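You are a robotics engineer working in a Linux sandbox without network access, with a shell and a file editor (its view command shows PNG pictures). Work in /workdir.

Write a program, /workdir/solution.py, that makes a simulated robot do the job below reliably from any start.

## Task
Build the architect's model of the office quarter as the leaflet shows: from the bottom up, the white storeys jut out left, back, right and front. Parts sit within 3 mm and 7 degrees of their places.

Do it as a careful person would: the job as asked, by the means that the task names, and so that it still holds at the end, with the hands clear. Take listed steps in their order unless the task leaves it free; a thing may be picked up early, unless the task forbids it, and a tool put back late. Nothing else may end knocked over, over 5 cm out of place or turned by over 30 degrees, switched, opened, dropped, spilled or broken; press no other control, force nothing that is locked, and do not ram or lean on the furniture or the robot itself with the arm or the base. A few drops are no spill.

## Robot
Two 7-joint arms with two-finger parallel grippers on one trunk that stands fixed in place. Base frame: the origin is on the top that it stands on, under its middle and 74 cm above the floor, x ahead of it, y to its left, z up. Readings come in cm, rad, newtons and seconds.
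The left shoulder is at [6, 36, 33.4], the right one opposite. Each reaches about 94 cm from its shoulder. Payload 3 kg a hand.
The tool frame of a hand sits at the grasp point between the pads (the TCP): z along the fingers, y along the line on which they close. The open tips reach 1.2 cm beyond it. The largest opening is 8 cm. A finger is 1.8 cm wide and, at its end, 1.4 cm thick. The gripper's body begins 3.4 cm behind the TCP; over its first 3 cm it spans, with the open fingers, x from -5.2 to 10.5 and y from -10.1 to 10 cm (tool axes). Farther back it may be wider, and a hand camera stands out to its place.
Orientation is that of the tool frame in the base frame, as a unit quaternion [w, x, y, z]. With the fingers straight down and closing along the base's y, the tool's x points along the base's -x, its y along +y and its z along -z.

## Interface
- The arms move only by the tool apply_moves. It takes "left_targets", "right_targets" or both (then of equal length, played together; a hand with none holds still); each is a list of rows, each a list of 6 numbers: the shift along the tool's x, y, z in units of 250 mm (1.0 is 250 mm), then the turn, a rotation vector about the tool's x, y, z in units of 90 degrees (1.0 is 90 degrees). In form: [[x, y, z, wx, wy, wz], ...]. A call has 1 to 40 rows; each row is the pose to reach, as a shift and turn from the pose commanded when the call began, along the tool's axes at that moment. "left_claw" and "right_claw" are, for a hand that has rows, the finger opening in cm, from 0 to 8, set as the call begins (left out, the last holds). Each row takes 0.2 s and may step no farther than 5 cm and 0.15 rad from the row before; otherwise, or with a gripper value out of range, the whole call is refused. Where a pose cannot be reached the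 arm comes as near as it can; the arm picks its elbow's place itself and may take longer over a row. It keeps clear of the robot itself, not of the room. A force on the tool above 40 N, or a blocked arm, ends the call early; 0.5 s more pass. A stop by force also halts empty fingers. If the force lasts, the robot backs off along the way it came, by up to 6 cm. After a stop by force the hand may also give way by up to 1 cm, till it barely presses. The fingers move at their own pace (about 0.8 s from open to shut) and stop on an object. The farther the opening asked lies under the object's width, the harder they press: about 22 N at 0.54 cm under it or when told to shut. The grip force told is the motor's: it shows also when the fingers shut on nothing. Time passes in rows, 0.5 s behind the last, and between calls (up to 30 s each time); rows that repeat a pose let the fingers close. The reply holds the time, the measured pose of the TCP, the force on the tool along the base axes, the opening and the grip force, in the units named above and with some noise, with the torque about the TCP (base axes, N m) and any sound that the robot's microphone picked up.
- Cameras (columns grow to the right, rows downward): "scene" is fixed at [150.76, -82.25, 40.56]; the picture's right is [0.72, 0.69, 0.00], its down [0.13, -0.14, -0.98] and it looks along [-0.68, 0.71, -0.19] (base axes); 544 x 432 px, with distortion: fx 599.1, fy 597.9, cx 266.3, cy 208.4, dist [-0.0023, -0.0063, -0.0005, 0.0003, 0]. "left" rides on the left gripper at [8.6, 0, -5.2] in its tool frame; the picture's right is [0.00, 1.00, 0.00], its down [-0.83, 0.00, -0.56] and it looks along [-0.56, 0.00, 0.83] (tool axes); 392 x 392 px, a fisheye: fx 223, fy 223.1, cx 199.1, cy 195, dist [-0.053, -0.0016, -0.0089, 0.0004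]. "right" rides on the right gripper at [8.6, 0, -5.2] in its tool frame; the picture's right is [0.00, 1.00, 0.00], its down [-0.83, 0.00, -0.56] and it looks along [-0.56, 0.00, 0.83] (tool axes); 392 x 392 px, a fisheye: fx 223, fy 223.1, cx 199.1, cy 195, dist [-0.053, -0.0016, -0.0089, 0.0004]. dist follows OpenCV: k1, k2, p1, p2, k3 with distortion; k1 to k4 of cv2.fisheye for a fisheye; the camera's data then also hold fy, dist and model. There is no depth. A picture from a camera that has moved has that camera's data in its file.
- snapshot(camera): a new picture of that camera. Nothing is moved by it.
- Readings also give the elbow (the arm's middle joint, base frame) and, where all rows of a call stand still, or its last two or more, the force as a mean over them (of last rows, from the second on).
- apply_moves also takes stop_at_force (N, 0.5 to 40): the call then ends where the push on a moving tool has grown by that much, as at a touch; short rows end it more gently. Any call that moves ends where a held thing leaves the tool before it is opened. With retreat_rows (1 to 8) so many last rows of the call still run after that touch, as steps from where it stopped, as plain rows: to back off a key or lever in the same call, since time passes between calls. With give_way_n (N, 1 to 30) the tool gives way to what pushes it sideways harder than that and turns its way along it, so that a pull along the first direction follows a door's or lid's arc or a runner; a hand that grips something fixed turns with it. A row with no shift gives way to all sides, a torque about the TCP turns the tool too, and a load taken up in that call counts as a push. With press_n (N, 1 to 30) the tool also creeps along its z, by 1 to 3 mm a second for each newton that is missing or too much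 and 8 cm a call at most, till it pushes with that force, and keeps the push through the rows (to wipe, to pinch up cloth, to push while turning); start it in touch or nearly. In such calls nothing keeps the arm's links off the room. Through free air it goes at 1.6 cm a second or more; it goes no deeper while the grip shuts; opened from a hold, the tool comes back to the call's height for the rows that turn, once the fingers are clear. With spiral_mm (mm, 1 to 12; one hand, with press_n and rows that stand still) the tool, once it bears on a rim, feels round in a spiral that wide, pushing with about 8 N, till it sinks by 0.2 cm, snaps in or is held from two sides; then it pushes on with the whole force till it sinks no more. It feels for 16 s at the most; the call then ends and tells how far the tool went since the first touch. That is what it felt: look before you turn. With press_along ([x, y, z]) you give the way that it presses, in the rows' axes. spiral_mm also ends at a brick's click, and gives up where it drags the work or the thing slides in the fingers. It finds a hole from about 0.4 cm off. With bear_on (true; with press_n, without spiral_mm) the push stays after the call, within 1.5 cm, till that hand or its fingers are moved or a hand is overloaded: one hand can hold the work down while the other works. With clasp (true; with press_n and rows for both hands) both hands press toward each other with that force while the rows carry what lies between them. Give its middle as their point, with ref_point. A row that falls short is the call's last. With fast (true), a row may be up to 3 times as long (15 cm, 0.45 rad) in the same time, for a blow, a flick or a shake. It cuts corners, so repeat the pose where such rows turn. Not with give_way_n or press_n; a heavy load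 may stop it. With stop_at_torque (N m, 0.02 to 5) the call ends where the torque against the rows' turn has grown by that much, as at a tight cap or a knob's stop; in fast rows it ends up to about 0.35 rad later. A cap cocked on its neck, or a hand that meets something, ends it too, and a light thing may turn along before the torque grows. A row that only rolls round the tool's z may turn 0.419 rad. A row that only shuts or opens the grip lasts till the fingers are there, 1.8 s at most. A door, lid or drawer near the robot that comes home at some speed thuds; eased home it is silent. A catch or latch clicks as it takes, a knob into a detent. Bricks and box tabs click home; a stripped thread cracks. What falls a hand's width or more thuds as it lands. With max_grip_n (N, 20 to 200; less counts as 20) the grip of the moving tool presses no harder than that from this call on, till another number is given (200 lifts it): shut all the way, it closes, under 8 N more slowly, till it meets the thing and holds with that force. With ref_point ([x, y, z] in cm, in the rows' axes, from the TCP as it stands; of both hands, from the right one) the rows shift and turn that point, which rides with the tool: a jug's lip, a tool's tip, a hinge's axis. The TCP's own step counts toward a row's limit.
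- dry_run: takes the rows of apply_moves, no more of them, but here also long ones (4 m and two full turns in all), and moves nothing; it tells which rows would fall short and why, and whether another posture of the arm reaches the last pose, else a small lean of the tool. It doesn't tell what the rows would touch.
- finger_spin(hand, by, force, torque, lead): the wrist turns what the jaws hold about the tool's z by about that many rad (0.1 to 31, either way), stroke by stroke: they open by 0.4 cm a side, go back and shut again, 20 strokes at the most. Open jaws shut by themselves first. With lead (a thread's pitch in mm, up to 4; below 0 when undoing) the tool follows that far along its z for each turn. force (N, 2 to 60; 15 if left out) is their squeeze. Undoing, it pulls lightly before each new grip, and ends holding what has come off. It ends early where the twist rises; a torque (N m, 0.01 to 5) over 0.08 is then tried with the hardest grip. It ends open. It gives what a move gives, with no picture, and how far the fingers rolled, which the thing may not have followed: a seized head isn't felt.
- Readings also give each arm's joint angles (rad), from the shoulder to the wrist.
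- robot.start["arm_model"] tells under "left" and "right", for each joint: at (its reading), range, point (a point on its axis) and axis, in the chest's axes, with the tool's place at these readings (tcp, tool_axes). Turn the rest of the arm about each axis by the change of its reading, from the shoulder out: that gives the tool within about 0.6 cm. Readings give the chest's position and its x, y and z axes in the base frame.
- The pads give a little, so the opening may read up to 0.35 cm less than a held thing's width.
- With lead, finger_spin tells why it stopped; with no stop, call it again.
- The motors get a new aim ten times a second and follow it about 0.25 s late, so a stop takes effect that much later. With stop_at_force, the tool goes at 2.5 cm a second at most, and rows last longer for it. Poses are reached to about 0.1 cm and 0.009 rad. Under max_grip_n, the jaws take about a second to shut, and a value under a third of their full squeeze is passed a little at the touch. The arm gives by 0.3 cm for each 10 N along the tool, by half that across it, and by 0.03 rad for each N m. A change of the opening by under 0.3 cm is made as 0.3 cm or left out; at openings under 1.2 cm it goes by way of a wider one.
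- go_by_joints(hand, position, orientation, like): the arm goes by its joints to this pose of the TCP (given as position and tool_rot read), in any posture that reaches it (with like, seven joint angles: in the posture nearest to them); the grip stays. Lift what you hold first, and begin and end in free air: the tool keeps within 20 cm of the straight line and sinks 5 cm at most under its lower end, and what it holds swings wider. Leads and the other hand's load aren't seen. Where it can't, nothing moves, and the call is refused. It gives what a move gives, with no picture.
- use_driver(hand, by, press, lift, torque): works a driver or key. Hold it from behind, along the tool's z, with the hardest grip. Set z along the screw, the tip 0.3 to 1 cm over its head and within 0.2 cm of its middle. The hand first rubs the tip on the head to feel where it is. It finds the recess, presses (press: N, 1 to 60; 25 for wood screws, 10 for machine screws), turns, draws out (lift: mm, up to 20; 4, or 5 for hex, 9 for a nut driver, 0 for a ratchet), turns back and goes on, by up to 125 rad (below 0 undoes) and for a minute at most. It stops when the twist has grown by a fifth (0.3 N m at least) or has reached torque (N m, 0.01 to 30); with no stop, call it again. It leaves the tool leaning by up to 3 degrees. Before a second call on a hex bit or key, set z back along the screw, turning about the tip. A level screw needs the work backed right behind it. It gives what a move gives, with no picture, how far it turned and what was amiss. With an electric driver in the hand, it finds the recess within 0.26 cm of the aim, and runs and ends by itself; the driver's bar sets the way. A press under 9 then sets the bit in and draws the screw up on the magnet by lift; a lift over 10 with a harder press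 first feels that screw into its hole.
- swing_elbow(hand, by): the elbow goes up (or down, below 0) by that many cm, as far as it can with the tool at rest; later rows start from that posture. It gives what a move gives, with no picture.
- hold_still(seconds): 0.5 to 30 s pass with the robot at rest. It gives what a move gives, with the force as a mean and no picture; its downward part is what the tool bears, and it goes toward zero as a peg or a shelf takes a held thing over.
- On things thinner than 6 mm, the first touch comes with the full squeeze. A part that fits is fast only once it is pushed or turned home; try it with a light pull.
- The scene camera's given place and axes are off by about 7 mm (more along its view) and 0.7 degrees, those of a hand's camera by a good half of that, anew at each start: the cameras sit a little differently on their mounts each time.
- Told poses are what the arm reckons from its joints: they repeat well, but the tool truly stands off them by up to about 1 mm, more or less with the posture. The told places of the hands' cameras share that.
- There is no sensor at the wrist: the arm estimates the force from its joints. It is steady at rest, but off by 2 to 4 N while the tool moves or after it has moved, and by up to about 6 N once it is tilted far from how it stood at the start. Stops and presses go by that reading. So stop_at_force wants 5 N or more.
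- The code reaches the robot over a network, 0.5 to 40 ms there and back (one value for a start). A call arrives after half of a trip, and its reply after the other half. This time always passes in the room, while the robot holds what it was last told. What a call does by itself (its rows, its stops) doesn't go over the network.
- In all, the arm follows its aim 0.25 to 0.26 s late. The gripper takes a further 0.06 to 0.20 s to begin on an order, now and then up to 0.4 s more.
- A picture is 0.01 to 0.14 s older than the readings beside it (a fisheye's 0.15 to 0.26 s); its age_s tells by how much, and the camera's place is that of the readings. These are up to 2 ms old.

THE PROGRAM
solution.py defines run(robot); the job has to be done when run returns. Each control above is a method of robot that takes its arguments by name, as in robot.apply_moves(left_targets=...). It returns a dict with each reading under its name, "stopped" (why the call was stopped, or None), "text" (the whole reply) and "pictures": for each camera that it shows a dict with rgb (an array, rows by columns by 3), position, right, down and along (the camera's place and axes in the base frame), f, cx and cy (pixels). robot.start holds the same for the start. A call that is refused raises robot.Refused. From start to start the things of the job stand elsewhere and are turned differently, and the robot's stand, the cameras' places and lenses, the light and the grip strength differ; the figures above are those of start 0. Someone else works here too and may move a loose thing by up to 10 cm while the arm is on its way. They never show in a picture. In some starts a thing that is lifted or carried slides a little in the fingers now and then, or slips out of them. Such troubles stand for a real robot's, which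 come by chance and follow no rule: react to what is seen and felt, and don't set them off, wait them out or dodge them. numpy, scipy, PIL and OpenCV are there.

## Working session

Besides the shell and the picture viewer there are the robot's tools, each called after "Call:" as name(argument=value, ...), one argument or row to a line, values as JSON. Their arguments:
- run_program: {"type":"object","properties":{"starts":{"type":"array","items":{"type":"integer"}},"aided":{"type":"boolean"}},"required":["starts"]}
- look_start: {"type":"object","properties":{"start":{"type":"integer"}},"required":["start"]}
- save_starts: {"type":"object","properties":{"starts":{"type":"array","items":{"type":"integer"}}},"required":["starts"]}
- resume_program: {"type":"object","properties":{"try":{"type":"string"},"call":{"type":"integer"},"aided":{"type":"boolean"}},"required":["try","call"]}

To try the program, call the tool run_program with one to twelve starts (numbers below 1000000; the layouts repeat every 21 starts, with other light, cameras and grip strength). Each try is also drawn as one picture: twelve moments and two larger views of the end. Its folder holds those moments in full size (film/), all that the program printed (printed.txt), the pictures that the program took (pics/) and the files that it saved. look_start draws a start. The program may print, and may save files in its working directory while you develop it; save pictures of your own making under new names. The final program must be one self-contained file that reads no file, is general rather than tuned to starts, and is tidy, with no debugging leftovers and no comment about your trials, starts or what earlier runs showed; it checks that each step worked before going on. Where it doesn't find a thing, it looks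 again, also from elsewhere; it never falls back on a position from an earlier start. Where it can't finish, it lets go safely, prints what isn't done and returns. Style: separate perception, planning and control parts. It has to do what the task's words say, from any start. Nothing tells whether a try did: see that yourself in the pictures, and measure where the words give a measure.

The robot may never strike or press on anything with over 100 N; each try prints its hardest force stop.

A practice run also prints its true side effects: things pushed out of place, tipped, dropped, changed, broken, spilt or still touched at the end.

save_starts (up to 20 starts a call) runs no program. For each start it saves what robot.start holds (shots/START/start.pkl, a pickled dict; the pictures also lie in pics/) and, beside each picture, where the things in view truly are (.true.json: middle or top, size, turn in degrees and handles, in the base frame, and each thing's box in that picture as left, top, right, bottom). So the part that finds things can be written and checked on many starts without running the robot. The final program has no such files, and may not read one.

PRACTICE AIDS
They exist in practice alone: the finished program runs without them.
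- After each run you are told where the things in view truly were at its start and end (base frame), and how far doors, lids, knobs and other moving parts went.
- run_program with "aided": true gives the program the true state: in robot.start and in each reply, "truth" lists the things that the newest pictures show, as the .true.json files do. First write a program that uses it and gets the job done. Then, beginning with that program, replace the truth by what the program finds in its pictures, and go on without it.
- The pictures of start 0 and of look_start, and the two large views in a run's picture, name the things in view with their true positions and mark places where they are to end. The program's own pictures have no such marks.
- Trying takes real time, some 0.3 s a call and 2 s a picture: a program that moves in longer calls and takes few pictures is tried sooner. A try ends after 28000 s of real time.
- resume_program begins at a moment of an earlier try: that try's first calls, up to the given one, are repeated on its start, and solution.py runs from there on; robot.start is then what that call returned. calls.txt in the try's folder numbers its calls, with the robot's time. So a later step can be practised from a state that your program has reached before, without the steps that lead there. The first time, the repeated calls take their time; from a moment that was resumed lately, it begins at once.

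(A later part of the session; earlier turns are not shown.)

View /workdir/runs/029_start1051/film.png

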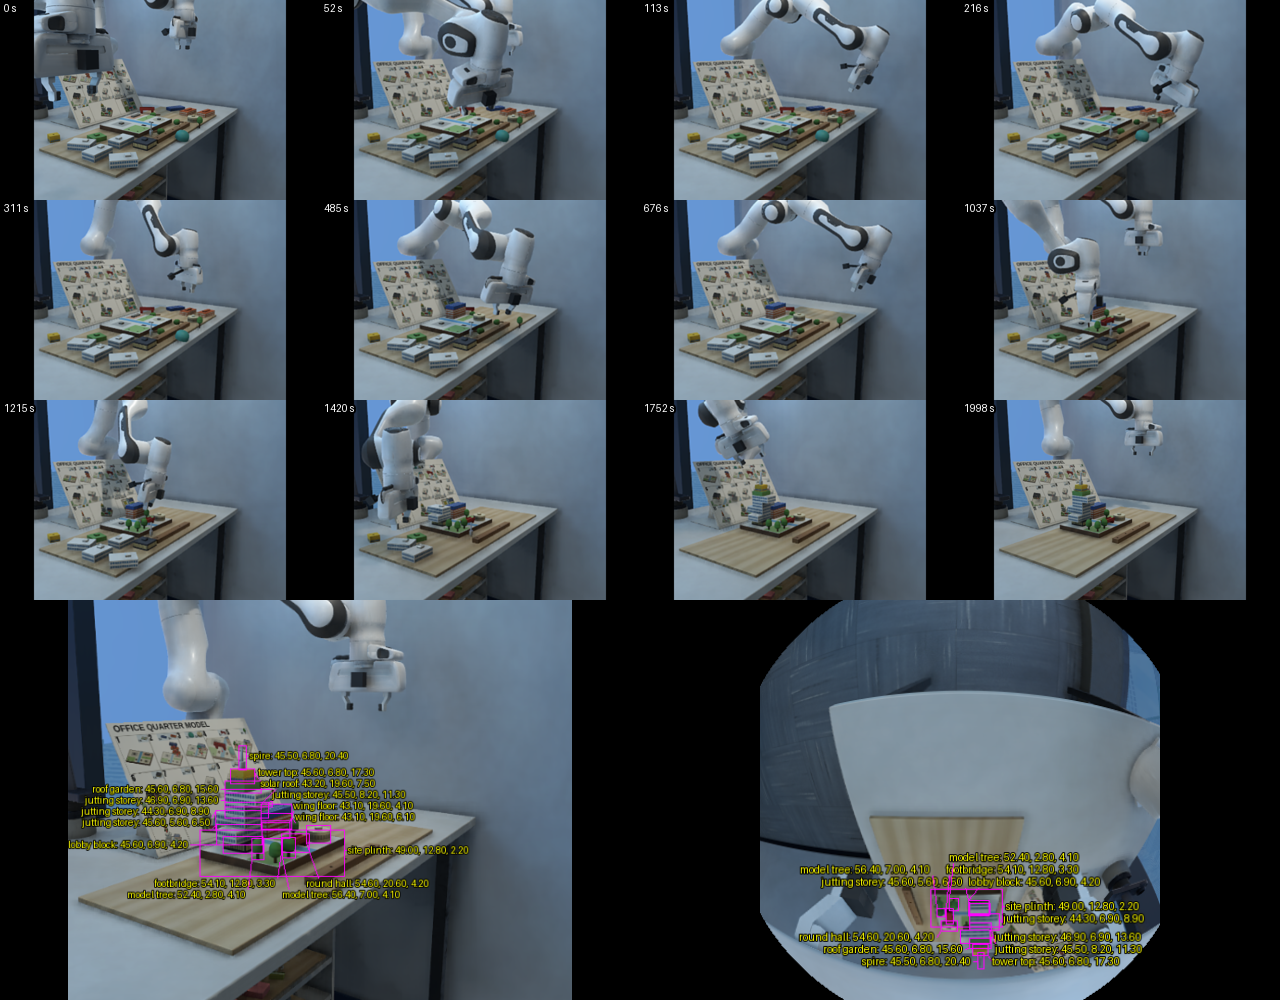

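```bash
cd /workdir; ls runs/029_start1051/pics | sed -n 60,72p; cat dev/crop.py; cat src/2_kit.py | sed -n 1,260p
```

```text
078_left.png
081_left.json
081_left.png
085_left.json
085_left.png
087_left.json
087_left.png
091_right.json
091_right.png
095_left.json
095_left.png
097_left.json
097_left.png
"""crop.py RUN x,y,z N...: crops round a point."""
from scene import *
r=Run(sys.argv[1]); ims=[]; c=np.array(eval(sys.argv[2]),float)
for n in map(int,sys.argv[3:]):
    v=r.view(n); u,w=v.project(c[None])[0].astype(int).clip(0,391); im=np.pad(r.P[n]['pic']['rgb'],((80,80),(80,80),(0,0)))[w:w+160,u:u+160]
    im=cv2.resize(im,None,fx=2,fy=2,interpolation=cv2.INTER_CUBIC); cv2.putText(im,str(n),(3,14),0,.5,(255,255,0)); ims.append(im)
vis.sheet(ims,4)
# ======================================================================================
# The kit: shapes of the parts and the leaflet's steps
# ======================================================================================

# Paints as (brightness, warmth, greenness) against the plinth's grey, see colour_tones().
PAINTS = {
    "grey": (0.0, 0.0, 0.0), "river": (-0.29, -0.31, 0.07), "lawn": (-0.31, 0.09, 0.275),
    "plot": (-0.26, -0.02, 0.0), "clay": (-0.29, 0.175, -0.05), "sand": (-0.2, 0.06, 0.03),
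    "hole": (-1.8, 0.1, 0.0), "walnut": (-1.2, 0.2, -0.02), "board": (-0.35, 0.15, 0.026),
    "rack": (-0.7, 0.25, 0.02), "paper": (-0.25, 0.075, 0.0), "white": (-0.05, -0.045, 0.002),
    "glass": (-1.0, -0.13, 0.02), "slate": (-1.05, -0.055, -0.034), "lit": (-0.8, 0.3, 0.1),
    "orange": (-0.9, 0.45, -0.11), "pane": (-0.6, 0.1, 0.0), "navy": (-0.95, -0.35, -0.09),
    "cream": (-0.35, 0.085, 0.046), "teal": (-0.8, -0.28, 0.31), "red": (-1.1, 0.46, -0.4),
    "green": (-0.85, 0.07, 0.39), "leaf": (-0.95, 0.04, 0.51), "yellow": (-0.65, 0.49, 0.33),
    "bark": (-1.0, 0.25, 0.0), "steel": (-0.4, 0.0, -0.01),
    "mirror": (-0.5, 0.05, 0.005), "plan": (-0.8, 0.08, 0.06),
    "cell": (-1.1, -0.48, -0.11), "wire": (-0.35, -0.18, -0.04),
}
PAINT_INDEX = {name: index for index, name in enumerate(PAINTS)}
UNKNOWN_PAINT = -1

# A place to pinch a part. For a round part closing is None: any direction across its axis.
# The pads' middles may stay short of the point by each of the setbacks. A grip that is not firm
# only serves to take the part to a roomier spot.
Grip = namedtuple("Grip", "point closing width cost setbacks firm", defaults=[True])


class Shape:
    """A rigid thing: convex solids, edges and outlines to look for, painted spots and grips.

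    Each edge sample holds, for the two faces that meet there, the normal, the paint and a vector
    across the face to its next feature.
    """

    def __init__(self, name, symmetry=1, spacing=0.4):
        self.name, self.symmetry, self.spacing = name, symmetry, spacing
        self.solids, self.outlines, self.grips, self.skin_rows = [], [], [], []
        self.edge_rows, self.spot_rows = [], []

    @property
    def is_round(self):
        return self.symmetry == 0

    @property
    def is_peg(self):
        return self.is_round and bool(np.ptp(self.corners[:, 2]) > np.ptp(self.corners[:, 0]))

    def along(self, start, end, margin=0.25):
        length = np.linalg.norm(np.subtract(end, start))
        count = max(1, int(round((length - 2 * margin) / self.spacing)))
        steps = (margin + (np.arange(count) + 0.5) / count * (length - 2 * margin)) / length
        return np.asarray(start) + steps[:, None] * np.subtract(end, start)

    def add_edge(self, points, tangent, normals, across, paints, weight=1.0):
        paints = [PAINT_INDEX[paint] for paint in paints]
        self.edge_rows += [(point, tangent, normals, across, paints, weight) for point in points]

    def add_spots(self, points, normal, paint):
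        self.spot_rows += [(point, normal, PAINT_INDEX[paint]) for point in points]

    def add_box(self, low, high, paint, glazed=0.0, spots=True):
        """A box. Up to the height that is glazed, only a narrow rim of its sides has the paint."""
        low, high = np.array(low, float), np.array(high, float)
        self.solids.append(Solid.box(low, high))
        size, axes = high - low, np.eye(3)
        for (a, b), side_a, side_b in itertools.product([(0, 1), (0, 2), (1, 2)], (-1, 1), (-1, 1)):
            run = 3 - a - b
            start = low.copy()
            start[a], start[b] = (low, high)[side_a > 0][a], (low, high)[side_b > 0][b]
            for point in self.along(start, start + axes[run] * size[run], min(0.25, size[run] / 4)):
                rim = 0.28 if glazed and point[2] <= glazed else np.inf
                across = [-side_b * axes[b] * min(rim, size[b]),
                          -side_a * axes[a] * min(rim if b < 2 else np.inf, size[a])]
                self.add_edge([point], axes[run], [side_a * axes[a], side_b * axes[b]], across, [paint, paint])
        for axis, side in itertools.product(range(3 if spots else 0), (-1, 1)):
            shares = [(np.arange(n) + 0.5) / n for n in np.clip(np.round(size / 1.1), 1, 6)]
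            shares[axis] = [float(side > 0)]
            points = low + size * list(itertools.product(*shares))
            self.add_spots(points[(axis == 2) | (points[:, 2] > glazed)], side * axes[axis], paint)

    def add_round(self, profile, paint, weight=1.0, sides=32):
        """A convex body of revolution about z, from (radius, height) pairs."""
        self.solids.append(Solid.lathe(profile))
        self.outlines.append((Solid.lathe(profile, sides).corners, PAINT_INDEX[paint], weight))
        closed = [(0, profile[0][1])] + list(profile) + [(0, profile[-1][1])]
        for (r0, z0), (r1, z1) in zip(closed, closed[1:]):
            self.skin_rows += [(r0, 0, z) for z in np.arange(z0, z1, 0.5)]
            radius = (r0 + r1) / 2 if z0 != z1 else 0.7 * max(r0, r1)
            count = int(round(2 * np.pi * radius * np.hypot(r1 - r0, z1 - z0) / 0.35))
            for angle in np.arange(min(count, 20)) * 2 * np.pi / max(1, min(count, 20)):
                out = np.array([np.cos(angle), np.sin(angle), 0])
                self.add_spots([out * radius + EZ * (z0 + z1) / 2], unit(out * (z1 - z0) + EZ * (r0 - r1)), paint)

    def ring(self, centre, radius):
        count = max(8, int(round(2 * np.pi * radius / self.spacing)))
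        for angle in np.arange(count) * 2 * np.pi / count:
            out = np.array([np.cos(angle), np.sin(angle), 0])
            yield np.asarray(centre) + radius * out, out, np.cross(EZ, out)

    def add_rim(self, radius, height, top, side):
        """The sharp edge between a round body's top and its side."""
        for point, out, tangent in self.ring((0, 0, height), radius):
            self.add_edge([point], tangent, [EZ, out], [-0.6 * radius * out, -0.6 * EZ], [top, side], 0.7)

    def add_disc(self, centre, radius, paint, ground, normal=EZ):
        for point, out, tangent in self.ring(centre, radius):
            self.add_edge([point], tangent, [normal, normal], [-2 * radius * out, out], [paint, ground])

    def add_panel(self, centre, half_a, half_b, paint, ground, ends=True):
        """A painted rectangle that faces along half_a x half_b."""
        centre, half_a, half_b = (np.array(v, float) for v in (centre, half_a, half_b))
        normal = unit(np.cross(half_a, half_b))
        for run, out in [(half_a, half_b), (half_a, -half_b), (half_b, half_a), (half_b, -half_a)][:4 if ends else 2]:
            points = self.along(centre + out - run, centre + out + run, min(0.25, np.linalg.norm(run) / 2))
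            self.add_edge(points, unit(run), [normal, normal], [-2 * out, unit(out)], [paint, ground])

    def add_windows(self, middle, half, height, rows, paint, wall):
        """Rows of windows round the four sides of a box, up to a height."""
        pitch = (height - 0.16) / rows
        for row, out in itertools.product(range(rows), (EX, EY, -EX, -EY)):
            centre = middle + out * (*half, 0) + EZ * (0.08 + (row + 0.475) * pitch)
            half_width = np.cross(EZ, out) * (half[0] - 0.19, half[1] - 0.19, 0)
            self.add_panel(centre, half_width, EZ * 0.285 * pitch, paint, wall)

    def add_stud(self, centre, half, paint, weight=0.5):
        """A chamfered stud; half is its radius, or its half length and half width."""
        layers = [(0, 0), (0, STUD_HEIGHT - 0.18), (0.18, STUD_HEIGHT)]
        if np.isscalar(half):
            corners = Solid.lathe([(half - inset, z) for inset, z in layers]).corners
        else:
            corners = np.array([(sx * (half[0] - inset), sy * (half[1] - inset), z)
                                for inset, z in layers for sx in (-1, 1) for sy in (-1, 1)])
        self.solids.append(Solid(corners + centre))
        self.outlines.append((corners + centre, PAINT_INDEX[paint], weight))

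    def add_socket(self, half, paint):
        if np.isscalar(half):
            self.add_disc((0, 0, 0), half, paint, paint, -EZ)
        else:
            self.add_panel((0, 0, 0), EY * half[1], EX * half[0], paint, paint)

    def buried(self, points, depth):
        return np.any([solid.distance(points) < -depth for solid in self.solids], axis=0)

    def finish(self, main_paint=None):
        """Packs the samples into arrays, without those at the joints between solids."""
        columns = [np.array(column) for column in zip(*self.edge_rows)] or \
            [np.zeros((0,) + size, kind) for size, kind in
             [((3,), float), ((3,), float), ((2, 3), float), ((2, 3), float), ((2,), int), ((), float)]]
        points, _, normals, across = columns[:4]
        joint = np.zeros(len(points), bool)
        for face in range(2):
            joint |= self.buried(points + 0.05 * normals[:, face] + 0.05 * unit(across[:, face]), 0.01)
        self.edge_points, self.edge_tangents, self.edge_normals, self.edge_across, self.edge_paints, \
            self.edge_weights = (column[~joint] for column in columns)
        points, normals, paints = (np.array(column) for column in zip(*self.spot_rows))
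        free = ~self.buried(points + 0.05 * normals, 0.0)
        self.spot_points, self.spot_normals, self.spot_paints = points[free], normals[free], paints[free]
        self.corners = np.vstack([solid.corners for solid in self.solids])
        self.centre = (self.corners.min(0) + self.corners.max(0)) / 2
        self.radius = np.linalg.norm(self.corners - self.centre, axis=1).max()
        self.anchor = self.solids[0].centre
        self.main_paint = PAINT_INDEX.get(main_paint, np.bincount(self.spot_paints).argmax())
        self.skin = np.vstack([self.corners, self.edge_points[::2], *self.skin_rows])
        return self

    @cached_property
    def body(self):
        return Body(self.solids, self.skin)

    @cached_property
    def symmetries(self):
        """The turns about its own z that leave the shape as it is."""
        return np.array([pose(rotation=rotation) for rotation in yaws(360 / (self.symmetry or 24))])


STUD_HEIGHT = 0.7
STUD, LONG_STUD = (0.75, 0.75), (2.5, 0.75)
BOARD_TOP, RACK_TOP, PLINTH_TOP = 0.9, 2.4, 1.8
TOWER_SITE, WING_SITE, HALL_SITE, BRIDGE_SITE = (-6.0, 3.5), (6.8, 6.0), (7.8, -5.5), (0.0, -5.0)
TREE_SITES = [(7.0, 0.4), (-10.0, -7.4), (-10.0, -3.4), (-5.8, -7.4)]
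PEG_RADIUS, HOLE_RADIUS = 0.27, 0.3
PEG_TIP = [(0.14, 0), (0.23, 0.14), (PEG_RADIUS, 0.35)]
TREE_DEPTH, BRIDGE_DEPTH, SPIRE_DEPTH = 1.1, 1.1, 0.9
LEAFLET_LEAN, LEAFLET_FOOT = turn(EX, -30), 0.68


def make_block(name, size, paint, symmetry, stud=STUD, socket=STUD, windows=None, jut=0.0):
    """A block with its socket at the origin; it juts out along x by so much more than the other way.

    Its windows are given as the height that they fill, the number of rows and their paint.
    """
    shape = Shape(name, symmetry)
    half = np.array(size[:2]) / 2
    low, high = (jut / 2 - half[0], -half[1], 0), (jut / 2 + half[0], half[1], size[2])
    shape.add_box(low, high, paint, glazed=windows[0] if windows else 0)
    if windows:
        shape.add_windows((jut / 2, 0, 0), half, *windows, paint)
    shape.add_socket(np.add(socket, 0.07), paint)
    if stud:
        shape.add_stud((0, 0, size[2]), stud, paint)
    for axis, closing in enumerate(np.eye(3)):
        offsets = [[0] if other in (axis, 2)
                   else [step for step in (0, -1.2, 1.2, -2.4, 2.4) if abs(step) < half[other] - 0.4]
                   for other in range(3)]
        shape.grips += [Grip(shape.solids[0].centre + offset, closing, size[axis],
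                             0.4 * np.linalg.norm(offset) + (axis == 2), (0, 0.4, 0.8))
                        for offset in itertools.product(*offsets) if size[axis] < 7]
    return shape


def make_storey():
    return make_block("storey", (7.6, 5, 2.4), "white", 1, windows=(2.4, 2, "glass"), jut=2.6).finish()


def make_lobby():
    return make_block("lobby block", (5.6, 5.6, 2.2), "slate", 4, windows=(2.2, 1, "lit")).finish()


def make_garden():
    return make_block("roof garden", (5, 5, 1.6), "green", 4).finish()


def make_top():
    shape = make_block("tower top", (3.4, 3.4, 2.4), "yellow", 4, stud=None, windows=(1.2, 1, "glass"))
    shape.add_disc((0, 0, 2.4), HOLE_RADIUS, "hole", "yellow")
    return shape.finish()


def make_wing():
    return make_block("wing floor", (9, 4.4, 2), "orange", 2, LONG_STUD, LONG_STUD, (2, 2, "pane")).finish()


def make_roof():
    shape = make_block("solar roof", (9, 4.4, 1.5), "navy", 2, None, LONG_STUD)
    shape.spot_rows = [(point, normal, paint) for point, normal, paint in shape.spot_rows if normal[2] < 1]
    shape.add_panel((0, 0, 1.5), EX * 4.0, EY * 0.17, "wire", "cell", ends=False)
    shape.add_spots([(1.04 * (cell - 3.5), y, 1.5) for cell in range(8) for y in (-0.9, 0.9)], EZ, "cell")
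    shape.add_spots([(1.04 * line, 0, 1.5) for line in range(-3, 4)], EZ, "wire")
    return shape.finish("navy")


def make_hall():
    shape = Shape("round hall", 0)
    shape.add_round([(2.5, 0), (2.5, 2.2)], "cream")
    shape.add_rim(2.5, 2.2, "cream", "cream")
    shape.add_stud((0, 0, 2.2), 0.75, "cream")
    shape.add_socket(0.82, "cream")
    shape.grips = [Grip((0, 0, 1.1), None, 5.0, 0, (0, 0.4, 0.8))]
    return shape.finish()


def make_dome():
    shape = Shape("dome", 0)
    shape.add_round([(2.5, 0), (2.5, 0.9), (2.45, 1.35), (2.28, 1.85), (1.94, 2.32), (1.44, 2.68), (0.78, 2.92),
                     (0.05, 3.0)], "teal")
    shape.add_socket(0.82, "teal")
    shape.grips = [Grip((0, 0, 0.75), None, 5.0, 0, (0, 0.4, 0.6))]
    return shape.finish()
```

```bash
cd /workdir; sed -n 1,420p src/4_planning.py
```

```text
# ======================================================================================
# Planning
# ======================================================================================

POINTING_DOWN = np.diag([-1.0, 1.0, -1.0])
PAD_MIDDLE, FINGERTIP, DRAG_OPENING, DRAG_SINK = 0.33, 1.22, 1.2, 0.8
STAND_OFF = 7.0
HOVER, HIGH_HOVER, LONGEST_SLIDE = 1.2, 3.5, 2.4
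LIFTS, WAY_UP = (0.7, 1.5, 3.0), np.arange(0.7, 14, 1.2)
LEAST_GAP, CRUISE_GAP, CRUISE_FLOOR, ELBOW_ROOM = 0.1, 1.5, 7.5, 4.5
FREE_AIR, FREE_REACH = 36.0, 52.0
ROW_SHIFT, ROW_TURN = 4.5, 0.135
HANDOVER_COST, GOOD_MEETING, BLIND_COST, DETOUR_COST, TAKE_DOWN_COST, LAST_RESORT_COST = 6.0, 2.0, 8.0, 17.0, 7.0, 30.0

# The tilts at which a part may be set down, each with its cost.
BLOCK_RESTS, PEG_RESTS = ((0, 0), (90, 3), (-90, 3), (180, 9)), ((0, 8), (90, 3), (73, 3.5))

# The hand behind its fingers, in the tool frame and with a margin: palm, plug box, camera, its stalk and wrist.
HAND_BACK = Body.wrapped([
    Solid([(x * half, y * 10.4, z) for x in (-1, 1) for y in (-1, 1) for half, z in ((2.15, -3.3), (3.3, -10.5))]),
    Solid.box((-5.45, -2.0, -8.3), (-2.0, 2.0, -4.15)),
    Solid.box((6.9, -1.6, -8.5), (10.85, 1.6, -4.6)),
    Solid.box((2.0, -1.3, -10.3), (8.5, 1.3, -6.3)),
    Solid.box((-4.7, -9.8, -16.3), (4.7, 9.8, -10.5)),
    Solid.box((-5.2, -5.2, -27), (5.2, 5.2, -16.3))], 1.6)

# Balls that make up the forearm: each one's share of the way from the elbow to the wrist, and its bulge to the side.
LINK_BALLS = ((0, 0), (0.25, 0), (0.5, 0), (0.75, 0), (1, 0), (0.54, 3.0), (0.77, 5.5), (1, 7.5))
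LINK_RADIUS, ELBOW_BULGE = 6.5, 6.5

# The arms keep out of the room that the cameras do not survey, at both sides, at the back and behind the trunk,
# and off the side where the other one is parked.
UNSEEN = Body([Solid.box((-200, 65.3, 0), (200, 200, 200)), Solid.box((-200, -200, 0), (200, -65.3, 200)),
               Solid.box((-200, -200, 0), (-14.5, 200, 200)), Solid.box((-200, -17, 0), (-1, 17, 200))])
CROSS_REACH, SIDE_REACH = 35.0, 63.6

# How far a part that has fallen onto the model may reach from where it landed: to the sides and up.
PERCH = np.array([3.0, 3.0, 5.6])


@lru_cache(maxsize=None)
def hand_body(opening):
    return Body.joined([Body.wrapped(finger_solids(opening), 0.5), HAND_BACK])


@lru_cache(maxsize=None)
def hand_corners(opening):
    return np.vstack([solid.corners for solid in finger_solids(opening)[::3] + HAND_BACK.solids])


class Grasp:
    """A way to hold a part: the tool's pose in the part's frame, and the width between the pads."""

    def __init__(self, shape, hold, width, cost=0.0, firm=True):
        self.shape, self.hold, self.width, self.cost, self.firm = shape, hold, width, cost, firm
        self.hand = hand_body(round(width, 1))

    @cached_property
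    def fits(self):
        """Whether the hand touches the part with its pads only."""
        body, ajar = self.shape.body, hand_body(round(min(8.0, self.width + 0.6), 1))
        return (body.gap(hand_body(round(self.width + 0.2, 1)), self.hold) > 0.02
                and all(body.gap(ajar, backed(self.hold, distance)) > 0.1 for distance in (0.7, 1.5, 3)))

    @cached_property
    def hides_trunk(self):
        """Whether the hand's camera sees a tree so much from above that the crown covers the trunk."""
        return self.shape is TREE and degrees_between(transform(self.hold, CAMERA_MOUNT[:3, 3]) - 0.7 * EZ, EZ) < 30


# An arm at a part that lies at a frame, with the opening for the way there and back.
Stance = namedtuple("Stance", "cost arm frame grasp opening")
# A part's way from where it is taken to where it is left, which is its seat or a free spot. With a
# handover, the meeting holds the stances of the giver and the taker.
Plan = namedtuple("Plan", "cost thing pick meeting drop seats")
# A part's slide by a shift, under the fingertips of an arm that touches it at a tool pose.
Drag = namedtuple("Drag", "cost thing arm tool shift")
# What a hand holds, with the grasp as it is now and as it was at first.
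Load = namedtuple("Load", "thing grasp first_grasp")


class Arm:
    """An arm's kinematics, with its latest readings and what it holds."""

    def __init__(self, side, model, chest):
        self.side, self.camera = side, Camera()
        self.rest, self.limits = np.array(model["at"]), np.array(model["range"])
        self.points, self.axes = transform(chest, model["point"]), np.array(model["axis"]) @ chest[:3, :3].T
        self.rest_tool = chest @ pose(model["tcp"], np.array(model["tool_axes"]).T)
        self.shoulder = self.points[0]
        self.outward = np.sign(self.shoulder[1])
        self.parking = pose(self.shoulder + (44, 11 * self.outward + 3, -3),
                            turn(EZ, -90 * self.outward) @ POINTING_DOWN)
        self.tool = self.commanded = self.rest_tool
        self.joints, self.opening, self.squeeze, self.bearing, self.load = self.rest, 8.0, 0.0, 0.0, None

    def forward(self, joints):
        """For each row of joint angles the tool's rotation and position, and the joints' points and axes."""
        rotation, shift = np.tile(np.eye(3), (len(joints), 1, 1)), np.zeros((len(joints), 3))
        spins = ((joints - self.rest)[..., None] * self.axes).reshape(-1, 3)
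        turns = Rotation.from_rotvec(spins).as_matrix().reshape(-1, 7, 3, 3)
        points, axes = np.zeros((2, len(joints), 7, 3))
        for joint in range(7):
            points[:, joint], axes[:, joint] = rotation @ self.points[joint] + shift, rotation @ self.axes[joint]
            rotation = rotation @ turns[:, joint]
            shift = points[:, joint] - rotation @ self.points[joint]
        return rotation @ self.rest_tool[:3, :3], rotation @ self.rest_tool[:3, 3] + shift, points, axes

    def solve(self, tools, joints, rounds, raising=0.0):
        """Moves rows of joint angles towards tool poses, raising the elbow at a rate; also tells which arrived."""
        for _ in range(rounds):
            rotation, position, points, axes = self.forward(joints)
            error = np.c_[(tools[:, :3, 3] - position) / 40,
                          Rotation.from_matrix(tools[:, :3, :3] @ rotation.transpose(0, 2, 1)).as_rotvec()]
            size = np.linalg.norm(error, axis=1)
            if size.max() < 0.004:
                break
            jacobian = np.concatenate([np.cross(axes, position[:, None] - points) / 40, axes], 2)
            pull = -raising * joints * (0, 0, 1, 0, 0, 0, 0) * np.clip(10 * size, 0, 1)[:, None]
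            wanted = error * np.minimum(1, 0.3 / (size + 1e-9))[:, None] - np.einsum("njk,nj->nk", jacobian, pull)
            square = jacobian.transpose(0, 2, 1) @ jacobian + 0.002 * np.eye(6)
            joints = joints + pull + (jacobian @ np.linalg.solve(square, wanted[..., None]))[..., 0]
        return joints, size < 0.01

    def postures(self, tools):
        """Joint angles for tool poses, with the elbow up; also tells which poses they reach."""
        joints = np.tile([0, 0.45, 0, 1.95, 0, 0.8, 0], (len(tools), 1))
        joints[:, 0] = np.radians(heading(tools[:, :3, 3] - self.shoulder)) * self.axes[0, 2]
        rotation, _, _, axes = self.forward(joints)
        spin = wrapped_degrees(tool_yaw(tools[:, :3, :3]) - tool_yaw(rotation))
        joints[:, 6] = np.radians(spin) * np.sign(axes[:, 6, 2])
        joints, reached = self.solve(tools, joints, 16, 0.15)
        middle = self.limits[6].mean()
        joints[:, 6] = middle + np.radians(wrapped_degrees(np.degrees(joints[:, 6] - middle)))
        return joints, reached

    def slack(self, joints):
        """The least angle by which the joints stay off their limits and the elbow off its full stretch."""
        return np.minimum(np.minimum(joints - self.limits[:, 0], self.limits[:, 1] - joints).min(1),
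                          joints[:, 3] - 0.55)

    def links(self, joints):
        """The middles of balls that make up the elbow and the forearm."""
        _, _, points, axes = self.forward(joints)
        elbow, wrist = points[:, 3], points[:, 5]
        forearm = [elbow + share * (wrist - elbow) - bulge * axes[:, 5] for share, bulge in LINK_BALLS]
        caps = [elbow + side * ELBOW_BULGE * axes[:, 3] for side in (-1, 1)]
        return np.stack(forearm + caps + [points[:, 2]], 1)

    @staticmethod
    def links_clear(links, obstacles):
        return obstacles.distances(links.reshape(-1, 3), LINK_RADIUS).reshape(len(links), -1).min(1) >= LINK_RADIUS

    def strain(self, tools, obstacles):
        """A cost for each tool pose, without end where the arm cannot take it."""
        joints, reached = self.postures(tools)
        slack, links = self.slack(joints), self.links(joints)
        cost = 4 * (1 - slack / 0.7).clip(0) ** 2 + (1 - joints[:, 5] / 0.3).clip(0) + 0.3 * joints[:, 4] ** 2
        cost += (np.linalg.norm(tools[:, :2, 3] - self.shoulder[:2], axis=1) / 80) ** 2 + 0.03 * joints[:, 6] ** 2
        sides = np.c_[tools[:, 1, :3] @ hand_corners(8.0).T + tools[:, 1, 3:],
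                      links[:, :, 1] - LINK_RADIUS * self.outward]
        inside = ((-self.outward * sides).max(1) < CROSS_REACH) & ((self.outward * sides).max(1) < SIDE_REACH)
        return np.where(reached & (slack > 0.15) & inside & self.links_clear(links, obstacles), cost, np.inf)

    def can_follow(self, tools, obstacles):
        """Whether the arm gets through the tool poses from its present posture, no nearer to limits than it is now."""
        joints = [self.joints[None]]
        least = min(0.03, self.slack(joints[0])[0] - 0.02)
        for tool in tools:
            step, reached = self.solve(tool[None], joints[-1], 5)
            if not reached[0] or self.slack(step)[0] < least:
                return False
            joints.append(step)
        gaps = obstacles.distances(self.links(np.vstack(joints)).reshape(-1, 3), LINK_RADIUS).reshape(len(joints), -1)
        return gaps.min() >= gaps[0].min() - 0.5

    @property
    def sag(self):
        """How far the elbow has wandered round from its highest place, as an angle of the upper arm."""
        return abs(self.joints[2] - self.postures(self.tool[None])[0][0, 2])

    @property
    def is_parked(self):
        return np.linalg.norm(twist_between(self.tool, self.parking) * (1, 1, 1, 10, 10, 10)) < 2

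    @property
    def load_frame(self):
        return self.tool @ inverse(self.load.grasp.hold)

    def hold_at(self, frame):
        """Notes that the load is at a frame now."""
        thing, grasp, first_grasp = self.load
        self.load = Load(thing, Grasp(thing.shape, inverse(frame) @ self.tool, grasp.width), first_grasp)
        thing.move_to(frame)

    @property
    def holding(self):
        """The stance in which the arm holds its load now."""
        return Stance(0.0, self, self.load_frame, self.load.grasp, None)

    def moving_body(self, opening=None):
        """The hand with its load, in the tool frame."""
        hand = hand_body(round(self.opening if opening is None else opening, 1))
        if self.load is None:
            return hand
        return Body.joined([hand, self.load.thing.shape.body.placed(inverse(self.load.grasp.hold))])

    def standing_body(self):
        """The hand with its load, and the forearm, where they are now."""
        balls = [Solid.box(link - LINK_RADIUS * 0.8, link + LINK_RADIUS * 0.8)
                 for link in self.links(self.joints[None])[0]]
        return Body.joined([self.moving_body().placed(self.tool), Body(balls)])


def swing_vectors(rotations):
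    """The rotation vectors that lean a tool from straight down to its direction."""
    along = rotations[..., 2]
    return unit(np.cross(-EZ, along)) * np.arccos(np.clip(-along[..., 2:], -1, 1))


def tool_yaw(rotations):
    upright = Rotation.from_rotvec(-swing_vectors(rotations)).as_matrix() @ rotations
    return heading(-upright[..., 0])


def eased(rows):
    """Shares of a way that takes so many rows at full speed, with slower rows at both ends."""
    for count in itertools.count(1):
        steps = np.minimum(0.3 * np.minimum(np.arange(count) + 1, count - np.arange(count)), 1)
        if steps.sum() >= rows:
            return np.cumsum(steps) / steps.sum()


def leg(start, end, long_way=False, stride=ROW_SHIFT):
    """Tool poses from start to end; the tool turns about the vertical the short way round, or the long."""
    swings = swing_vectors(np.array([start[:3, :3], end[:3, :3]]))
    yaw = tool_yaw(start[:3, :3])
    spin = wrapped_degrees(tool_yaw(end[:3, :3]) - yaw)
    spin -= 360 * np.sign(spin) * long_way
    shift = end[:3, 3] - start[:3, 3]
    rows = max(np.linalg.norm(shift) / stride,
               (np.radians(abs(spin)) + np.linalg.norm(swings[1] - swings[0])) / ROW_TURN)
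    return [pose(start[:3, 3] + share * shift,
                 Rotation.from_rotvec(swings[0] + share * (swings[1] - swings[0])).as_matrix()
                 @ turn(EZ, yaw + share * spin) @ POINTING_DOWN) for share in eased(rows) if rows > 0.003]


@lru_cache(maxsize=None)
def grasps(shape):
    result = []
    for grip in shape.grips:
        for closing in [EY] if grip.closing is None else [grip.closing, -grip.closing]:
            for pitch, setback in itertools.product(range(0, 360, 15), grip.setbacks):
                along = turn(closing, pitch) @ (EZ if closing[2] == 0 else EX)
                hold = pose(grip.point - (PAD_MIDDLE + setback) * along,
                            np.c_[np.cross(closing, along), closing, along])
                result.append(Grasp(shape, hold, grip.width, grip.cost + 0.8 * setback, grip.firm))
    return result


def crowding(gap, comfort=0.8):
    return 3 * max(0.0, 1 - gap / comfort) ** 2


def approach(obstacles, tool, width, least=LEAST_GAP):
    """The cost of bringing the hand to a tool pose along its fingers and closing it there, with the best opening."""
    if obstacles.gap(hand_body(round(width, 1)), tool) < least:
        return np.inf, None
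    options = [(np.inf, None)]
    for margin, cost in ((1.8, 0), (1.1, 0.4), (0.6, 1.5)):
        opening = round(min(8.0, width + margin), 1)
        hand = hand_body(opening)
        if cost < min(options)[0] and obstacles.gap(hand, tool) >= least:
            gap = min(obstacles.gap(hand, backed(tool, distance)) for distance in (0.5, 1.5, 3, 5, STAND_OFF))
            if gap >= least:
                options.append((cost + crowding(gap - least + LEAST_GAP), opening))
    return min(options)


@lru_cache(maxsize=None)
def pairings(give, take):
    """Ways for two hands to hold a part at once, as cost, the taker's turn about the part and both openings."""
    options, giving = [], give.hand.placed(give.hold)
    for symmetry in give.shape.symmetries[::3 if give.shape.is_round else 1]:
        hold = symmetry @ take.hold
        if 55 < degrees_between(hold[:3, 2], give.hold[:3, 2]) < 140:
            cost, opening = approach(giving, hold, take.width, 0.35)
            more, release = approach(take.hand.placed(hold), give.hold, give.width, 0.35) if opening else (0, None)
            if release:
                options.append((cost + more + 0.7 * (1 - hold[:3, 0] @ give.hold[:3, 2]), symmetry, opening, release))
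    return sorted(options, key=lambda option: option[0])


def rolled_level(shape, frame):
    """A round part's pose, turned about its own axis so that its y lies level."""
    level = np.cross(EZ, frame[:3, 2])
    if not shape.is_round or np.linalg.norm(level) < 0.02:
        return frame
    return pose(frame[:3, 3], np.c_[np.cross(unit(level), frame[:3, 2]), unit(level), frame[:3, 2]])


def unpropped(shape, frame):
    """A part's pose on the board once nothing props it up any more."""
    if shape.is_round or levelled(shape, frame) is not None:
        return frame
    rotation = rotation_onto(frame[:3, 2] * np.sign(frame[2, 2]), EZ) @ frame[:3, :3]
    flat = anchored(shape, transform(frame, shape.anchor), rotation)
    return raised(flat, BOARD_TOP - transform(flat, shape.skin)[:, 2].min())


def meets(thing, body, lifts):
    """Whether a thing runs into a body when it is raised by one of the lifts."""
    resting = min(body.gap(thing.shape.body, thing.frame), 0)
    return any(body.gap(thing.shape.body, raised(thing.frame, lift)) < resting - 0.2 for lift in lifts)


def sweep(frame, shift):
    """Frames on the way from a frame along a shift."""
    return [shifted(frame, share * shift) for share in np.linspace(0, 1, 2 + int(np.linalg.norm(shift)))]


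def touching_tools(thing):
    """Tool poses at which the fingertips rest on the top of a part."""
    top = np.r_[transform(thing.frame, thing.shape.anchor)[:2], thing.body.skin[:, 2].max()]
    rotations = [yaw @ POINTING_DOWN @ turn(EY, pitch) for yaw in yaws(15) for pitch in (0, -20, 20, -40, 40)]
    return np.array([pose(top - rotation @ (-0.9 * np.sign(rotation[2, 0].round(3)), 0, FINGERTIP), rotation)
                     for rotation in rotations])


class Site:
    """The frames at which a part is taken or may be left, and the arms' stances there.

    The tool leans no more than the steepest angle, keeps the least gap, also when it is raised by each of the
    rises, and should have the focus in sight.
    """

    def __init__(self, shape, frames, obstacles, steepest, costs=0.0, focus=None, least=LEAST_GAP, blind_cost=0.0,
                 rises=(1, 2.5, 4, 6)):
        self.shape, self.frames, self.obstacles, self.steepest, self.costs = shape, frames, obstacles, steepest, costs
        self.focus, self.least, self.blind_cost, self.rises = focus, least, blind_cost, rises
        self.stances, self.approaches, self.variant_costs = {}, {}, {}

    def lean_costs(self, grasp):
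        lean = degrees_between(self.frames[:, :3, :3] @ grasp.hold[:3, 2], -EZ)
        costs = (lean / 30) ** 2 + lean / 40 + self.costs + self.blind_cost * grasp.hides_trunk
        return np.where(lean <= self.steepest, costs, np.inf)

    def open_costs(self, grasp):
        """The lean costs, without end where a corner of the hand would be too near to something."""
        if grasp not in self.variant_costs:
            costs = self.variant_costs[grasp] = self.lean_costs(grasp)
            variants, corners = np.flatnonzero(np.isfinite(costs)), hand_corners(round(min(8.0, grasp.width + 0.6), 1))
            if len(variants):
                points = np.vstack([transform(tool, corners) for tool in self.frames[variants] @ grasp.hold])
                gaps = self.obstacles.distances(points, 0.2).reshape(len(variants), -1).min(1)
                costs[variants[gaps < self.least]] = np.inf
        return self.variant_costs[grasp].copy()

    def approach(self, grasp, variant):
        key = grasp, variant
        if key not in self.approaches:
            tool = self.frames[variant] @ grasp.hold
            cost, opening = approach(self.obstacles, tool, grasp.width, self.least)
            if opening and any(self.obstacles.gap(grasp.hand, raised(tool, rise)) < self.least for rise in self.rises):
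                cost = np.inf
            if cost < np.inf and self.focus is not None:
                for height, blind_cost in ((2.0, 3.0), (0.0, 0.7)):
                    eye = transform(raised(tool, height), CAMERA_MOUNT[:3, 3])
                    cost += blind_cost * any(solid.hides(eye, self.focus[None])[0] for solid in self.obstacles.solids)
            self.approaches[key] = cost, opening
        return self.approaches[key]

    def stance(self, arm, grasp):
        """The arm's cheapest stance with a grasp; its cost is without end if there is none."""
        key = arm, grasp
        if key not in self.stances:
            best, costs = Stance(np.inf, arm, None, grasp, None), self.open_costs(grasp)
            variants = np.flatnonzero(np.isfinite(costs))
            if len(variants):
                tools = self.frames[variants] @ grasp.hold
                strains = arm.strain(np.r_[tools, [backed(tool, STAND_OFF) for tool in tools]], self.obstacles)
                costs[variants] += strains.reshape(2, -1).max(0)
            for variant in np.argsort(costs):
                if costs[variant] >= best.cost:
                    break
                cost, opening = self.approach(grasp, variant)
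                if costs[variant] + cost < best.cost:
                    best = Stance(costs[variant] + cost, arm, self.frames[variant], grasp, opening)
            self.stances[key] = best
        return self.stances[key]


class Way:
    """Finds paths for a moving body among obstacles. One that escapes may begin too near, if it gets no nearer.

    On its way across, the body stays clear even if it hangs lower by the droop.
    """

    def __init__(self, body, obstacles, escapes, droop=0.0):
        self.body, self.obstacles, self.escapes, self.droop = body, obstacles, escapes, droop

    def straight(self, start, end, least, long_way=False):
        """Tool poses that keep the least gap, in shorter rows where it is narrow; else None."""
        tools, narrowest = leg(start, end, long_way), CRUISE_GAP
        widest = self.obstacles.gap(self.body, start) if self.escapes else np.inf
        for tool in tools:
            gap = self.obstacles.gap(self.body, tool)
            if gap < min(least, widest - 0.1):
                return None
            narrowest, widest = min(narrowest, gap), max(widest, gap)
        return tools if narrowest >= CRUISE_GAP else leg(start, end, long_way, ROW_SHIFT / 3)

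    def near(self, start, end, resting):
        """A straight path that comes no closer to things than the body is at a resting pose."""
        return self.straight(start, end, min(self.obstacles.gap(self.body, resting) - 0.15, LEAST_GAP))

    def clear_below(self, tools):
        return not self.droop or all(self.obstacles.gap(self.body, raised(tool, -self.droop)) >= LEAST_GAP
                                     for tool in tools)
```

```bash
cd /workdir; sed -n 420,560p src/4_planning.py
```

```text
    def over(self, start, goal):
        """Paths that go up, across and down, the lowest first."""
        twist, least = twist_between(start, goal), CRUISE_GAP
        nearby = np.linalg.norm(twist[:2]) < 3 and np.linalg.norm(twist[3:]) < 0.2
        if nearby:
            narrowest = min(self.obstacles.gap(self.body, end) for end in (start, goal))
            least = np.clip(0.8 * narrowest, LEAST_GAP, CRUISE_GAP)
        for height in np.arange(min(start[2, 3], goal[2, 3]), 46, 2.5):
            first, last = (raised(end, max(0, height - end[2, 3])) for end in (start, goal))
            for long_way in (False, True):
                lowest = min((self.body.skin @ tool[2, :3]).min() + tool[2, 3]
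                             for tool in [first] + leg(first, last, long_way))
                high_enough = lowest >= CRUISE_FLOOR or (nearby and not long_way)
                across = self.straight(first, last, least, long_way) if high_enough else None
                if across is not None and (nearby or self.clear_below(across)):
                    up, down = self.near(start, first, start), self.near(last, goal, goal)
                    if up is None or down is None:
                        return
                    yield up + across + down


class Planner:
    """Chooses grasps, handovers, viewpoints and routes that keep clear of what is known."""

    def __init__(self, world, arms):
        self.world, self.arms = world, arms
        self.failures, self.hazards = [], []

    def other(self, arm):
        return next(other for other in self.arms if other is not arm)

    def obstacles(self, without=()):
        bodies = [thing.body for thing in self.world.things if thing not in without]
        return Body.joined([TABLE, UNSEEN, *self.hazards, *bodies])

    @contextlib.contextmanager
    def wary_of(self, spot):
        """Keeps the hands for a while out of the room that a part takes up if it fell from a spot onto the model."""
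        skin = np.vstack([np.zeros((0, 3))] + [thing.body.skin for thing in self.world.seated.values()])
        under = skin[(np.linalg.norm((skin - spot)[:, :2], axis=1) < PERCH[0]) & (skin[:, 2] < spot[2] + 1)]
        if len(under):
            top = np.array([*spot[:2], under[:, 2].max()])
            self.hazards = [Body([Solid.box((top - PERCH) * (1, 1, 0), top + PERCH)])]
        try:
            yield
        finally:
            self.hazards = []

    def route(self, arm, goal, opening=None):
        """Tool poses to a goal, or None if there is no way. At either end the hand may first draw back."""
        body, obstacles = arm.moving_body(opening), Body.joined([self.obstacles(), self.other(arm).standing_body()])
        manners = (0, 0, False), (6, 0, False), (0, 6, False), (6, 6, False), (12, 12, False), (0, 0, True)
        for out, back, escapes in manners:
            way = Way(body, obstacles, escapes, LONGEST_SLIDE if arm.load and not escapes else 0.0)
            start, end = backed(arm.tool, out), backed(goal, back)
            leaving, arriving = way.near(arm.tool, start, arm.tool), way.near(end, goal, goal)
            if leaving is not None and arriving is not None:
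                for tools in itertools.islice(way.over(start, end), 8):
                    if arm.can_follow(leaving + tools + arriving + [goal], way.obstacles):
                        return leaving + tools + arriving
        return None

    def way_up(self, arm):
        """Tool poses into free air well away from the shoulder, whatever the elbow does on the way; else None."""
        way = Way(arm.moving_body(), Body.joined([self.obstacles(), self.other(arm).standing_body()]), True)
        outward = (arm.tool[:3, 3] - arm.shoulder) * (1, 1, 0)
        above = raised(arm.tool, max(0, FREE_AIR - arm.tool[2, 3]))
        further = shifted(above, unit(outward) * max(0, FREE_REACH - np.linalg.norm(outward)))
        return next(itertools.chain(way.over(arm.tool, further), [way.near(arm.tool, above, arm.tool)]))

    def viewpoints(self, arms, eye, target, yaw=None):
        """Arms and tool poses that put a camera at the eye and look at the target, the easiest first."""
        obstacles, options = self.obstacles(), []
        uprights = yaws(30, yaw or 0, (yaw or 0) + 359) @ POINTING_DOWN
        rotations = np.array([rotation_onto(upright @ CAMERA_MOUNT[:3, 2], unit(target - eye)) @ upright
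                              for upright in uprights])
        tools = np.array([pose(eye - rotation @ CAMERA_MOUNT[:3, 3], rotation) for rotation in rotations])
        leans = degrees_between(rotations[..., 2], -EZ)
        for arm in arms:
            wish = tool_yaw(arm.tool[:3, :3]) if yaw is None else yaw
            costs = arm.strain(tools, obstacles) + np.where(leans < 46, (leans / 40) ** 2, np.inf)
            costs += np.abs(wrapped_degrees(tool_yaw(rotations) - wish)) / (120 if yaw is None else 20)
            costs += np.linalg.norm(arm.tool[:3, 3] - eye) / 40
            body = arm.moving_body(8.0 if arm.load is None else None)
            options += [(cost, arm, tool) for cost, tool in zip(costs, tools) if cost < np.inf
                        and obstacles.gap(body, tool) >= CRUISE_GAP
                        and transform(tool, body.skin)[:, 2].min() >= CRUISE_FLOOR]
        return [option[1:] for option in sorted(options, key=lambda option: option[0])]

    def note_failure(self, stance):
        self.failures.append((stance.arm, stance.frame @ stance.grasp.hold))

    def doubted(self, stance):
        """The stance, at a higher cost for each time that one at its place has failed, and more so if it was alike."""
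        if stance.frame is None:
            return stance
        twists = [(arm, twist_between(tool, stance.frame @ stance.grasp.hold)) for arm, tool in self.failures]
        doubt = sum(2.0 if arm is stance.arm and np.linalg.norm(twist[3:]) < 0.3 else 0.7
                    for arm, twist in twists if np.linalg.norm(twist[:3]) < 1.5)
        return stance._replace(cost=stance.cost + doubt)

    def source(self, thing, ignored=(), least=LEAST_GAP, foreseen=()):
        """The site at which a loose part is taken. It has no stances if the model overhangs the part."""
        frames = rolled_level(thing.shape, thing.frame) @ thing.shape.symmetries
        obstacles = Body.joined([self.obstacles([thing, *ignored]), *foreseen])
        model = [*foreseen, *(other.body for other in self.world.seated.values())]
        cost = np.inf if any(meets(thing, body, WAY_UP) for body in model) else 0.0
        return Site(thing.shape, frames, obstacles, 62, cost, focus=thing.centre + 0.3 * EZ, least=least)

    def seat(self, index, ignored):
        step, aim = STEPS[index], self.world.aim(index)
        return Site(step.shape, aim @ step.shape.symmetries, self.obstacles(ignored), 95,
                    focus=aim[:3, 3] + (step.depth + 0.3) * EZ, blind_cost=BLIND_COST)

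    def free_spots(self, thing, shunned, least, holder):
        """A site with the roomiest spots of the board near a part but far from shunned points, and its rests there.

        For a part that is held, the last resort is where it was taken.
        """
        shape, board = thing.shape, self.world.board
        spots = transform(board.frame, grid((0, 0, RACK_TOP), BOARD.corners.max(0)[:2] - max(shape.radius, 4.7), 1.5))
        others = Body([solid for solid in self.world.solids(thing) if solid is not board.body.solids[0]])
        room = others.distances(spots, shape.radius + 4) - shape.radius
        costs = 2 * (1 - room / 4) ** 2 + np.linalg.norm(spots - thing.centre, axis=1) / 30 + 12 * (0.3 - room).clip(0)
        for point in shunned:
            costs += (16 - np.linalg.norm(spots - point, axis=1)).clip(0)
        costs += sum(1 - large.body.distances(spots, 12) / 12 for large in (self.world.leaflet, self.world.plinth))
        costs += (np.abs(spots[:, 1]) > 45) + (spots[:, 0] < 40)
        if holder:
            costs += 3 * (-holder.outward * spots[:, 1] - 16).clip(0)
        rests = [(turn(EX, tilt), cost) for tilt, cost in (PEG_RESTS if shape.is_peg else BLOCK_RESTS)]
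        frames, frame_costs = ([thing.taken_at], [LAST_RESORT_COST]) if holder else ([], [])
        for _ in range(3):
            spot, cost = spots[costs.argmin()], costs.min()
            costs[np.linalg.norm(spots - spot, axis=1) < 8] = np.inf
            for (rest, rest_cost), yaw in itertools.product(rests, yaws(30)):
                frame = pose(spot - yaw @ rest @ shape.centre, yaw @ rest)
                frame = raised(frame, BOARD_TOP - transform(frame, shape.skin)[:, 2].min())
                rest_cost = rest_cost if others.gap(shape.body, frame) > 0.3 else np.inf
                if not shape.is_round or shape.is_peg or abs(rest[2, 2]) > 0.5:
```

```bash
cd /workdir; grep -h "TROUBLE the .* slipped" runs/02[89]_*/log.txt | cut -c1-110; cat dev/build.sh; cat dev/debug.py | head -60
```

```text
[1287 c466 p139] TROUBLE the storey slipped out of the fingers [46.86 -9.18 10.02]
[1487 c548 p160] TROUBLE the tower top slipped out of the fingers [ 36.66 -10.88   3.84]
[890 c265 p80] TROUBLE the tree slipped out of the fingers [62.99 35.86  5.01]
[1060 c352 p103] TROUBLE the lobby block slipped out of the fingers [68.04 -4.9   4.38]
[564 c141 p47] TROUBLE the round hall slipped out of the fingers [65.47 28.14  9.54]
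[656 c172 p56] TROUBLE the dome slipped out of the fingers [54.46 26.04  4.38]
[1621 c614 p173] TROUBLE the tower top slipped out of the fingers [ 40.68 -13.31  14.32]
[611 c152 p52] TROUBLE the solar roof slipped out of the fingers [45.94 36.35 10.17]
[710 c197 p65] TROUBLE the dome slipped out of the fingers [70.08 10.67  9.17]
[1203 c448 p156] TROUBLE the tree slipped out of the fingers [58.78 38.14  5.65]
[610 c139 p51] TROUBLE the wing floor slipped out of the fingers [68.73 50.59  4.25]
[756 c203 p68] TROUBLE the dome slipped out of the fingers [54.32 30.37  4.45]
[614 c156 p55] TROUBLE the solar roof slipped out of the fingers [46.18 33.83  9.91]
[1283 c452 p132] TROUBLE the storey slipped out of the fingers [56.75 -8.06  9.54]
#!/bin/bash
# build.sh        -> dev/core.py + solution.py with debug hooks (+ dev/stage.py) ; build.sh final -> clean solution.py
cd /workdir; cat src/[1-6]_*.py > dev/core.py
if [ "$1" = final ]; then cp dev/core.py solution.py; else cat dev/core.py dev/debug.py dev/stage.py > solution.py; fi


# ---------------- DEBUG ----------------
import pickle, time, traceback, sys
np.set_printoptions(precision=2, suppress=True, linewidth=200)
DBG = dict(n=0, calls=0, truth=None, t0=time.time(), log=None, builder=None)
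def log(*a):
    DBG['log'].write('[%d c%d p%d] ' % (time.time() - DBG['t0'], DBG['calls'], DBG['n']) + ' '.join(str(x) for x in a) + '\n'); DBG['log'].flush()
def fs(f):
    return '%s lean %.1f yaw %.1f' % (f[:3, 3], degrees_between(f[:3, 2], EZ), heading(f[:3, 0]))
def vs_truth(shape, frame):
    T = [t for t in DBG['truth'] or [] if shape.name in t['name']]
    if not T: return ''
    c = transform(frame, shape.centre); t = min(T, key=lambda t: np.linalg.norm(c - t['centre']))
    d = c - t['centre']
    if np.linalg.norm(d) > 3: return 'truth far'
    per = 360 / (shape.symmetry or 1e9)
    return 'truth d %s tilt %s/%.1f dyaw %.1f' % (d, t['tilt'], degrees_between(frame[:3, 2], EZ), (heading(frame[:3, 0]) - t['yaw'] + per / 2) % per - per / 2)
class Spy:
    def __init__(s, r): s.r = r; s.start = r.start; s.Refused = r.Refused
    def __getattr__(s, k):
        def f(**kw):
            DBG['calls'] += 1
            if DBG['calls'] > 2600 or time.time() - DBG['t0'] > 9000: raise RuntimeError('debug limit')
            rep = getattr(s.r, k)(**kw)
            if k == 'snapshot':
                DBG['truth'] = rep.get('truth'); DBG['pic'] = rep['pictures'][kw['camera']]
            else:
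                DBG['reply'] = rep
                if rep.get('stopped'): log('   stopped:', rep['stopped'][:60], '..', rep['stopped'][-90:])
            return rep
        return f
def wrap(cls, name, after=None, before=None):
    old = getattr(cls, name) if cls else globals()[name]
    def new(*a, **k):
        if before: before(*a, **k)
        t = time.process_time(); r = old(*a, **k)
        if after: after(r, time.process_time() - t, *a, **k)
        return r
    if cls: setattr(cls, name, new)
    else: globals()[name] = new
def world_state(w):
    return dict(board=w.board and w.board.frame, leaflet=w.leaflet and w.leaflet.frame, plinth=w.plinth and w.plinth.frame,
                loose=[(t.shape.name, t.frame, t.score) for t in w.loose], seated={i: t.frame for i, t in w.seated.items()})
def _pic(v, dt, drv, arm):
    b = DBG['builder']; v.number = DBG['n']
    pickle.dump(dict(pic=DBG['pic'], truth=DBG['truth'], side=arm.side, tool=arm.tool, opening=arm.opening, joints=arm.joints, correction=arm.camera.correction, white=arm.camera.white, cams={a.side: (a.camera.correction, a.camera.white) for a in b.arms},
                     world=world_state(b.world), caller=[f.name for f in traceback.extract_stack()[-12:-2] if f.name != 'new'], call=DBG['calls'],
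                     arms={a.side: dict(tool=a.tool, joints=a.joints, opening=a.opening, load=a.load and (a.load.thing.shape.name, a.load.grasp.hold, a.load.grasp.width)) for a in b.arms}),
                open('v%03d.pkl' % DBG['n'], 'wb'))
    DBG['n'] += 1
wrap(Driver, 'picture', _pic)
wrap(None, 'scan', lambda r, dt, shape, *a: log('scan', shape.name, '%.2f' % r.score, fs(r.frame), '%.1fs' % dt))
wrap(World, 'calibrate', lambda r, dt, w, v: log('calibrated', fs(w.plinth.frame), [twist_between(np.eye(4), a.camera.correction) * (1, 1, 1, 57, 57, 57) for a in DBG['builder'].arms]))
wrap(World, 'track_layout', lambda r, dt, w, v: log('layout', fs(w.board.frame), fs(w.leaflet.frame)))
wrap(Search, 'find', lambda r, dt, s, shape, n: log('find', shape.name, '%.1fs' % dt, *['\n      %.2f %s %s' % (x.score, fs(x.frame), vs_truth(shape, x.frame)) for x in r]))
wrap(Builder, 'look_closer', lambda r, dt, b, shape, f, n: f and n and log('look_closer', *['\n      %.2f %s %s' % (x.score, fs(x.frame), vs_truth(shape, x.frame)) for x in b.world.loose if x.shape is shape]))
def ss(s):
    t = s.frame @ s.grasp.hold
    return '%s c%.1f tcp %s lean %.0f yaw %.0f w%.1f o%s hold %s' % (s.arm.side, s.cost, t[:3, 3], degrees_between(t[:3, 2], -EZ), tool_yaw(t[:3, :3]), s.grasp.width, s.opening, s.grasp.hold[:3, 3])
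```

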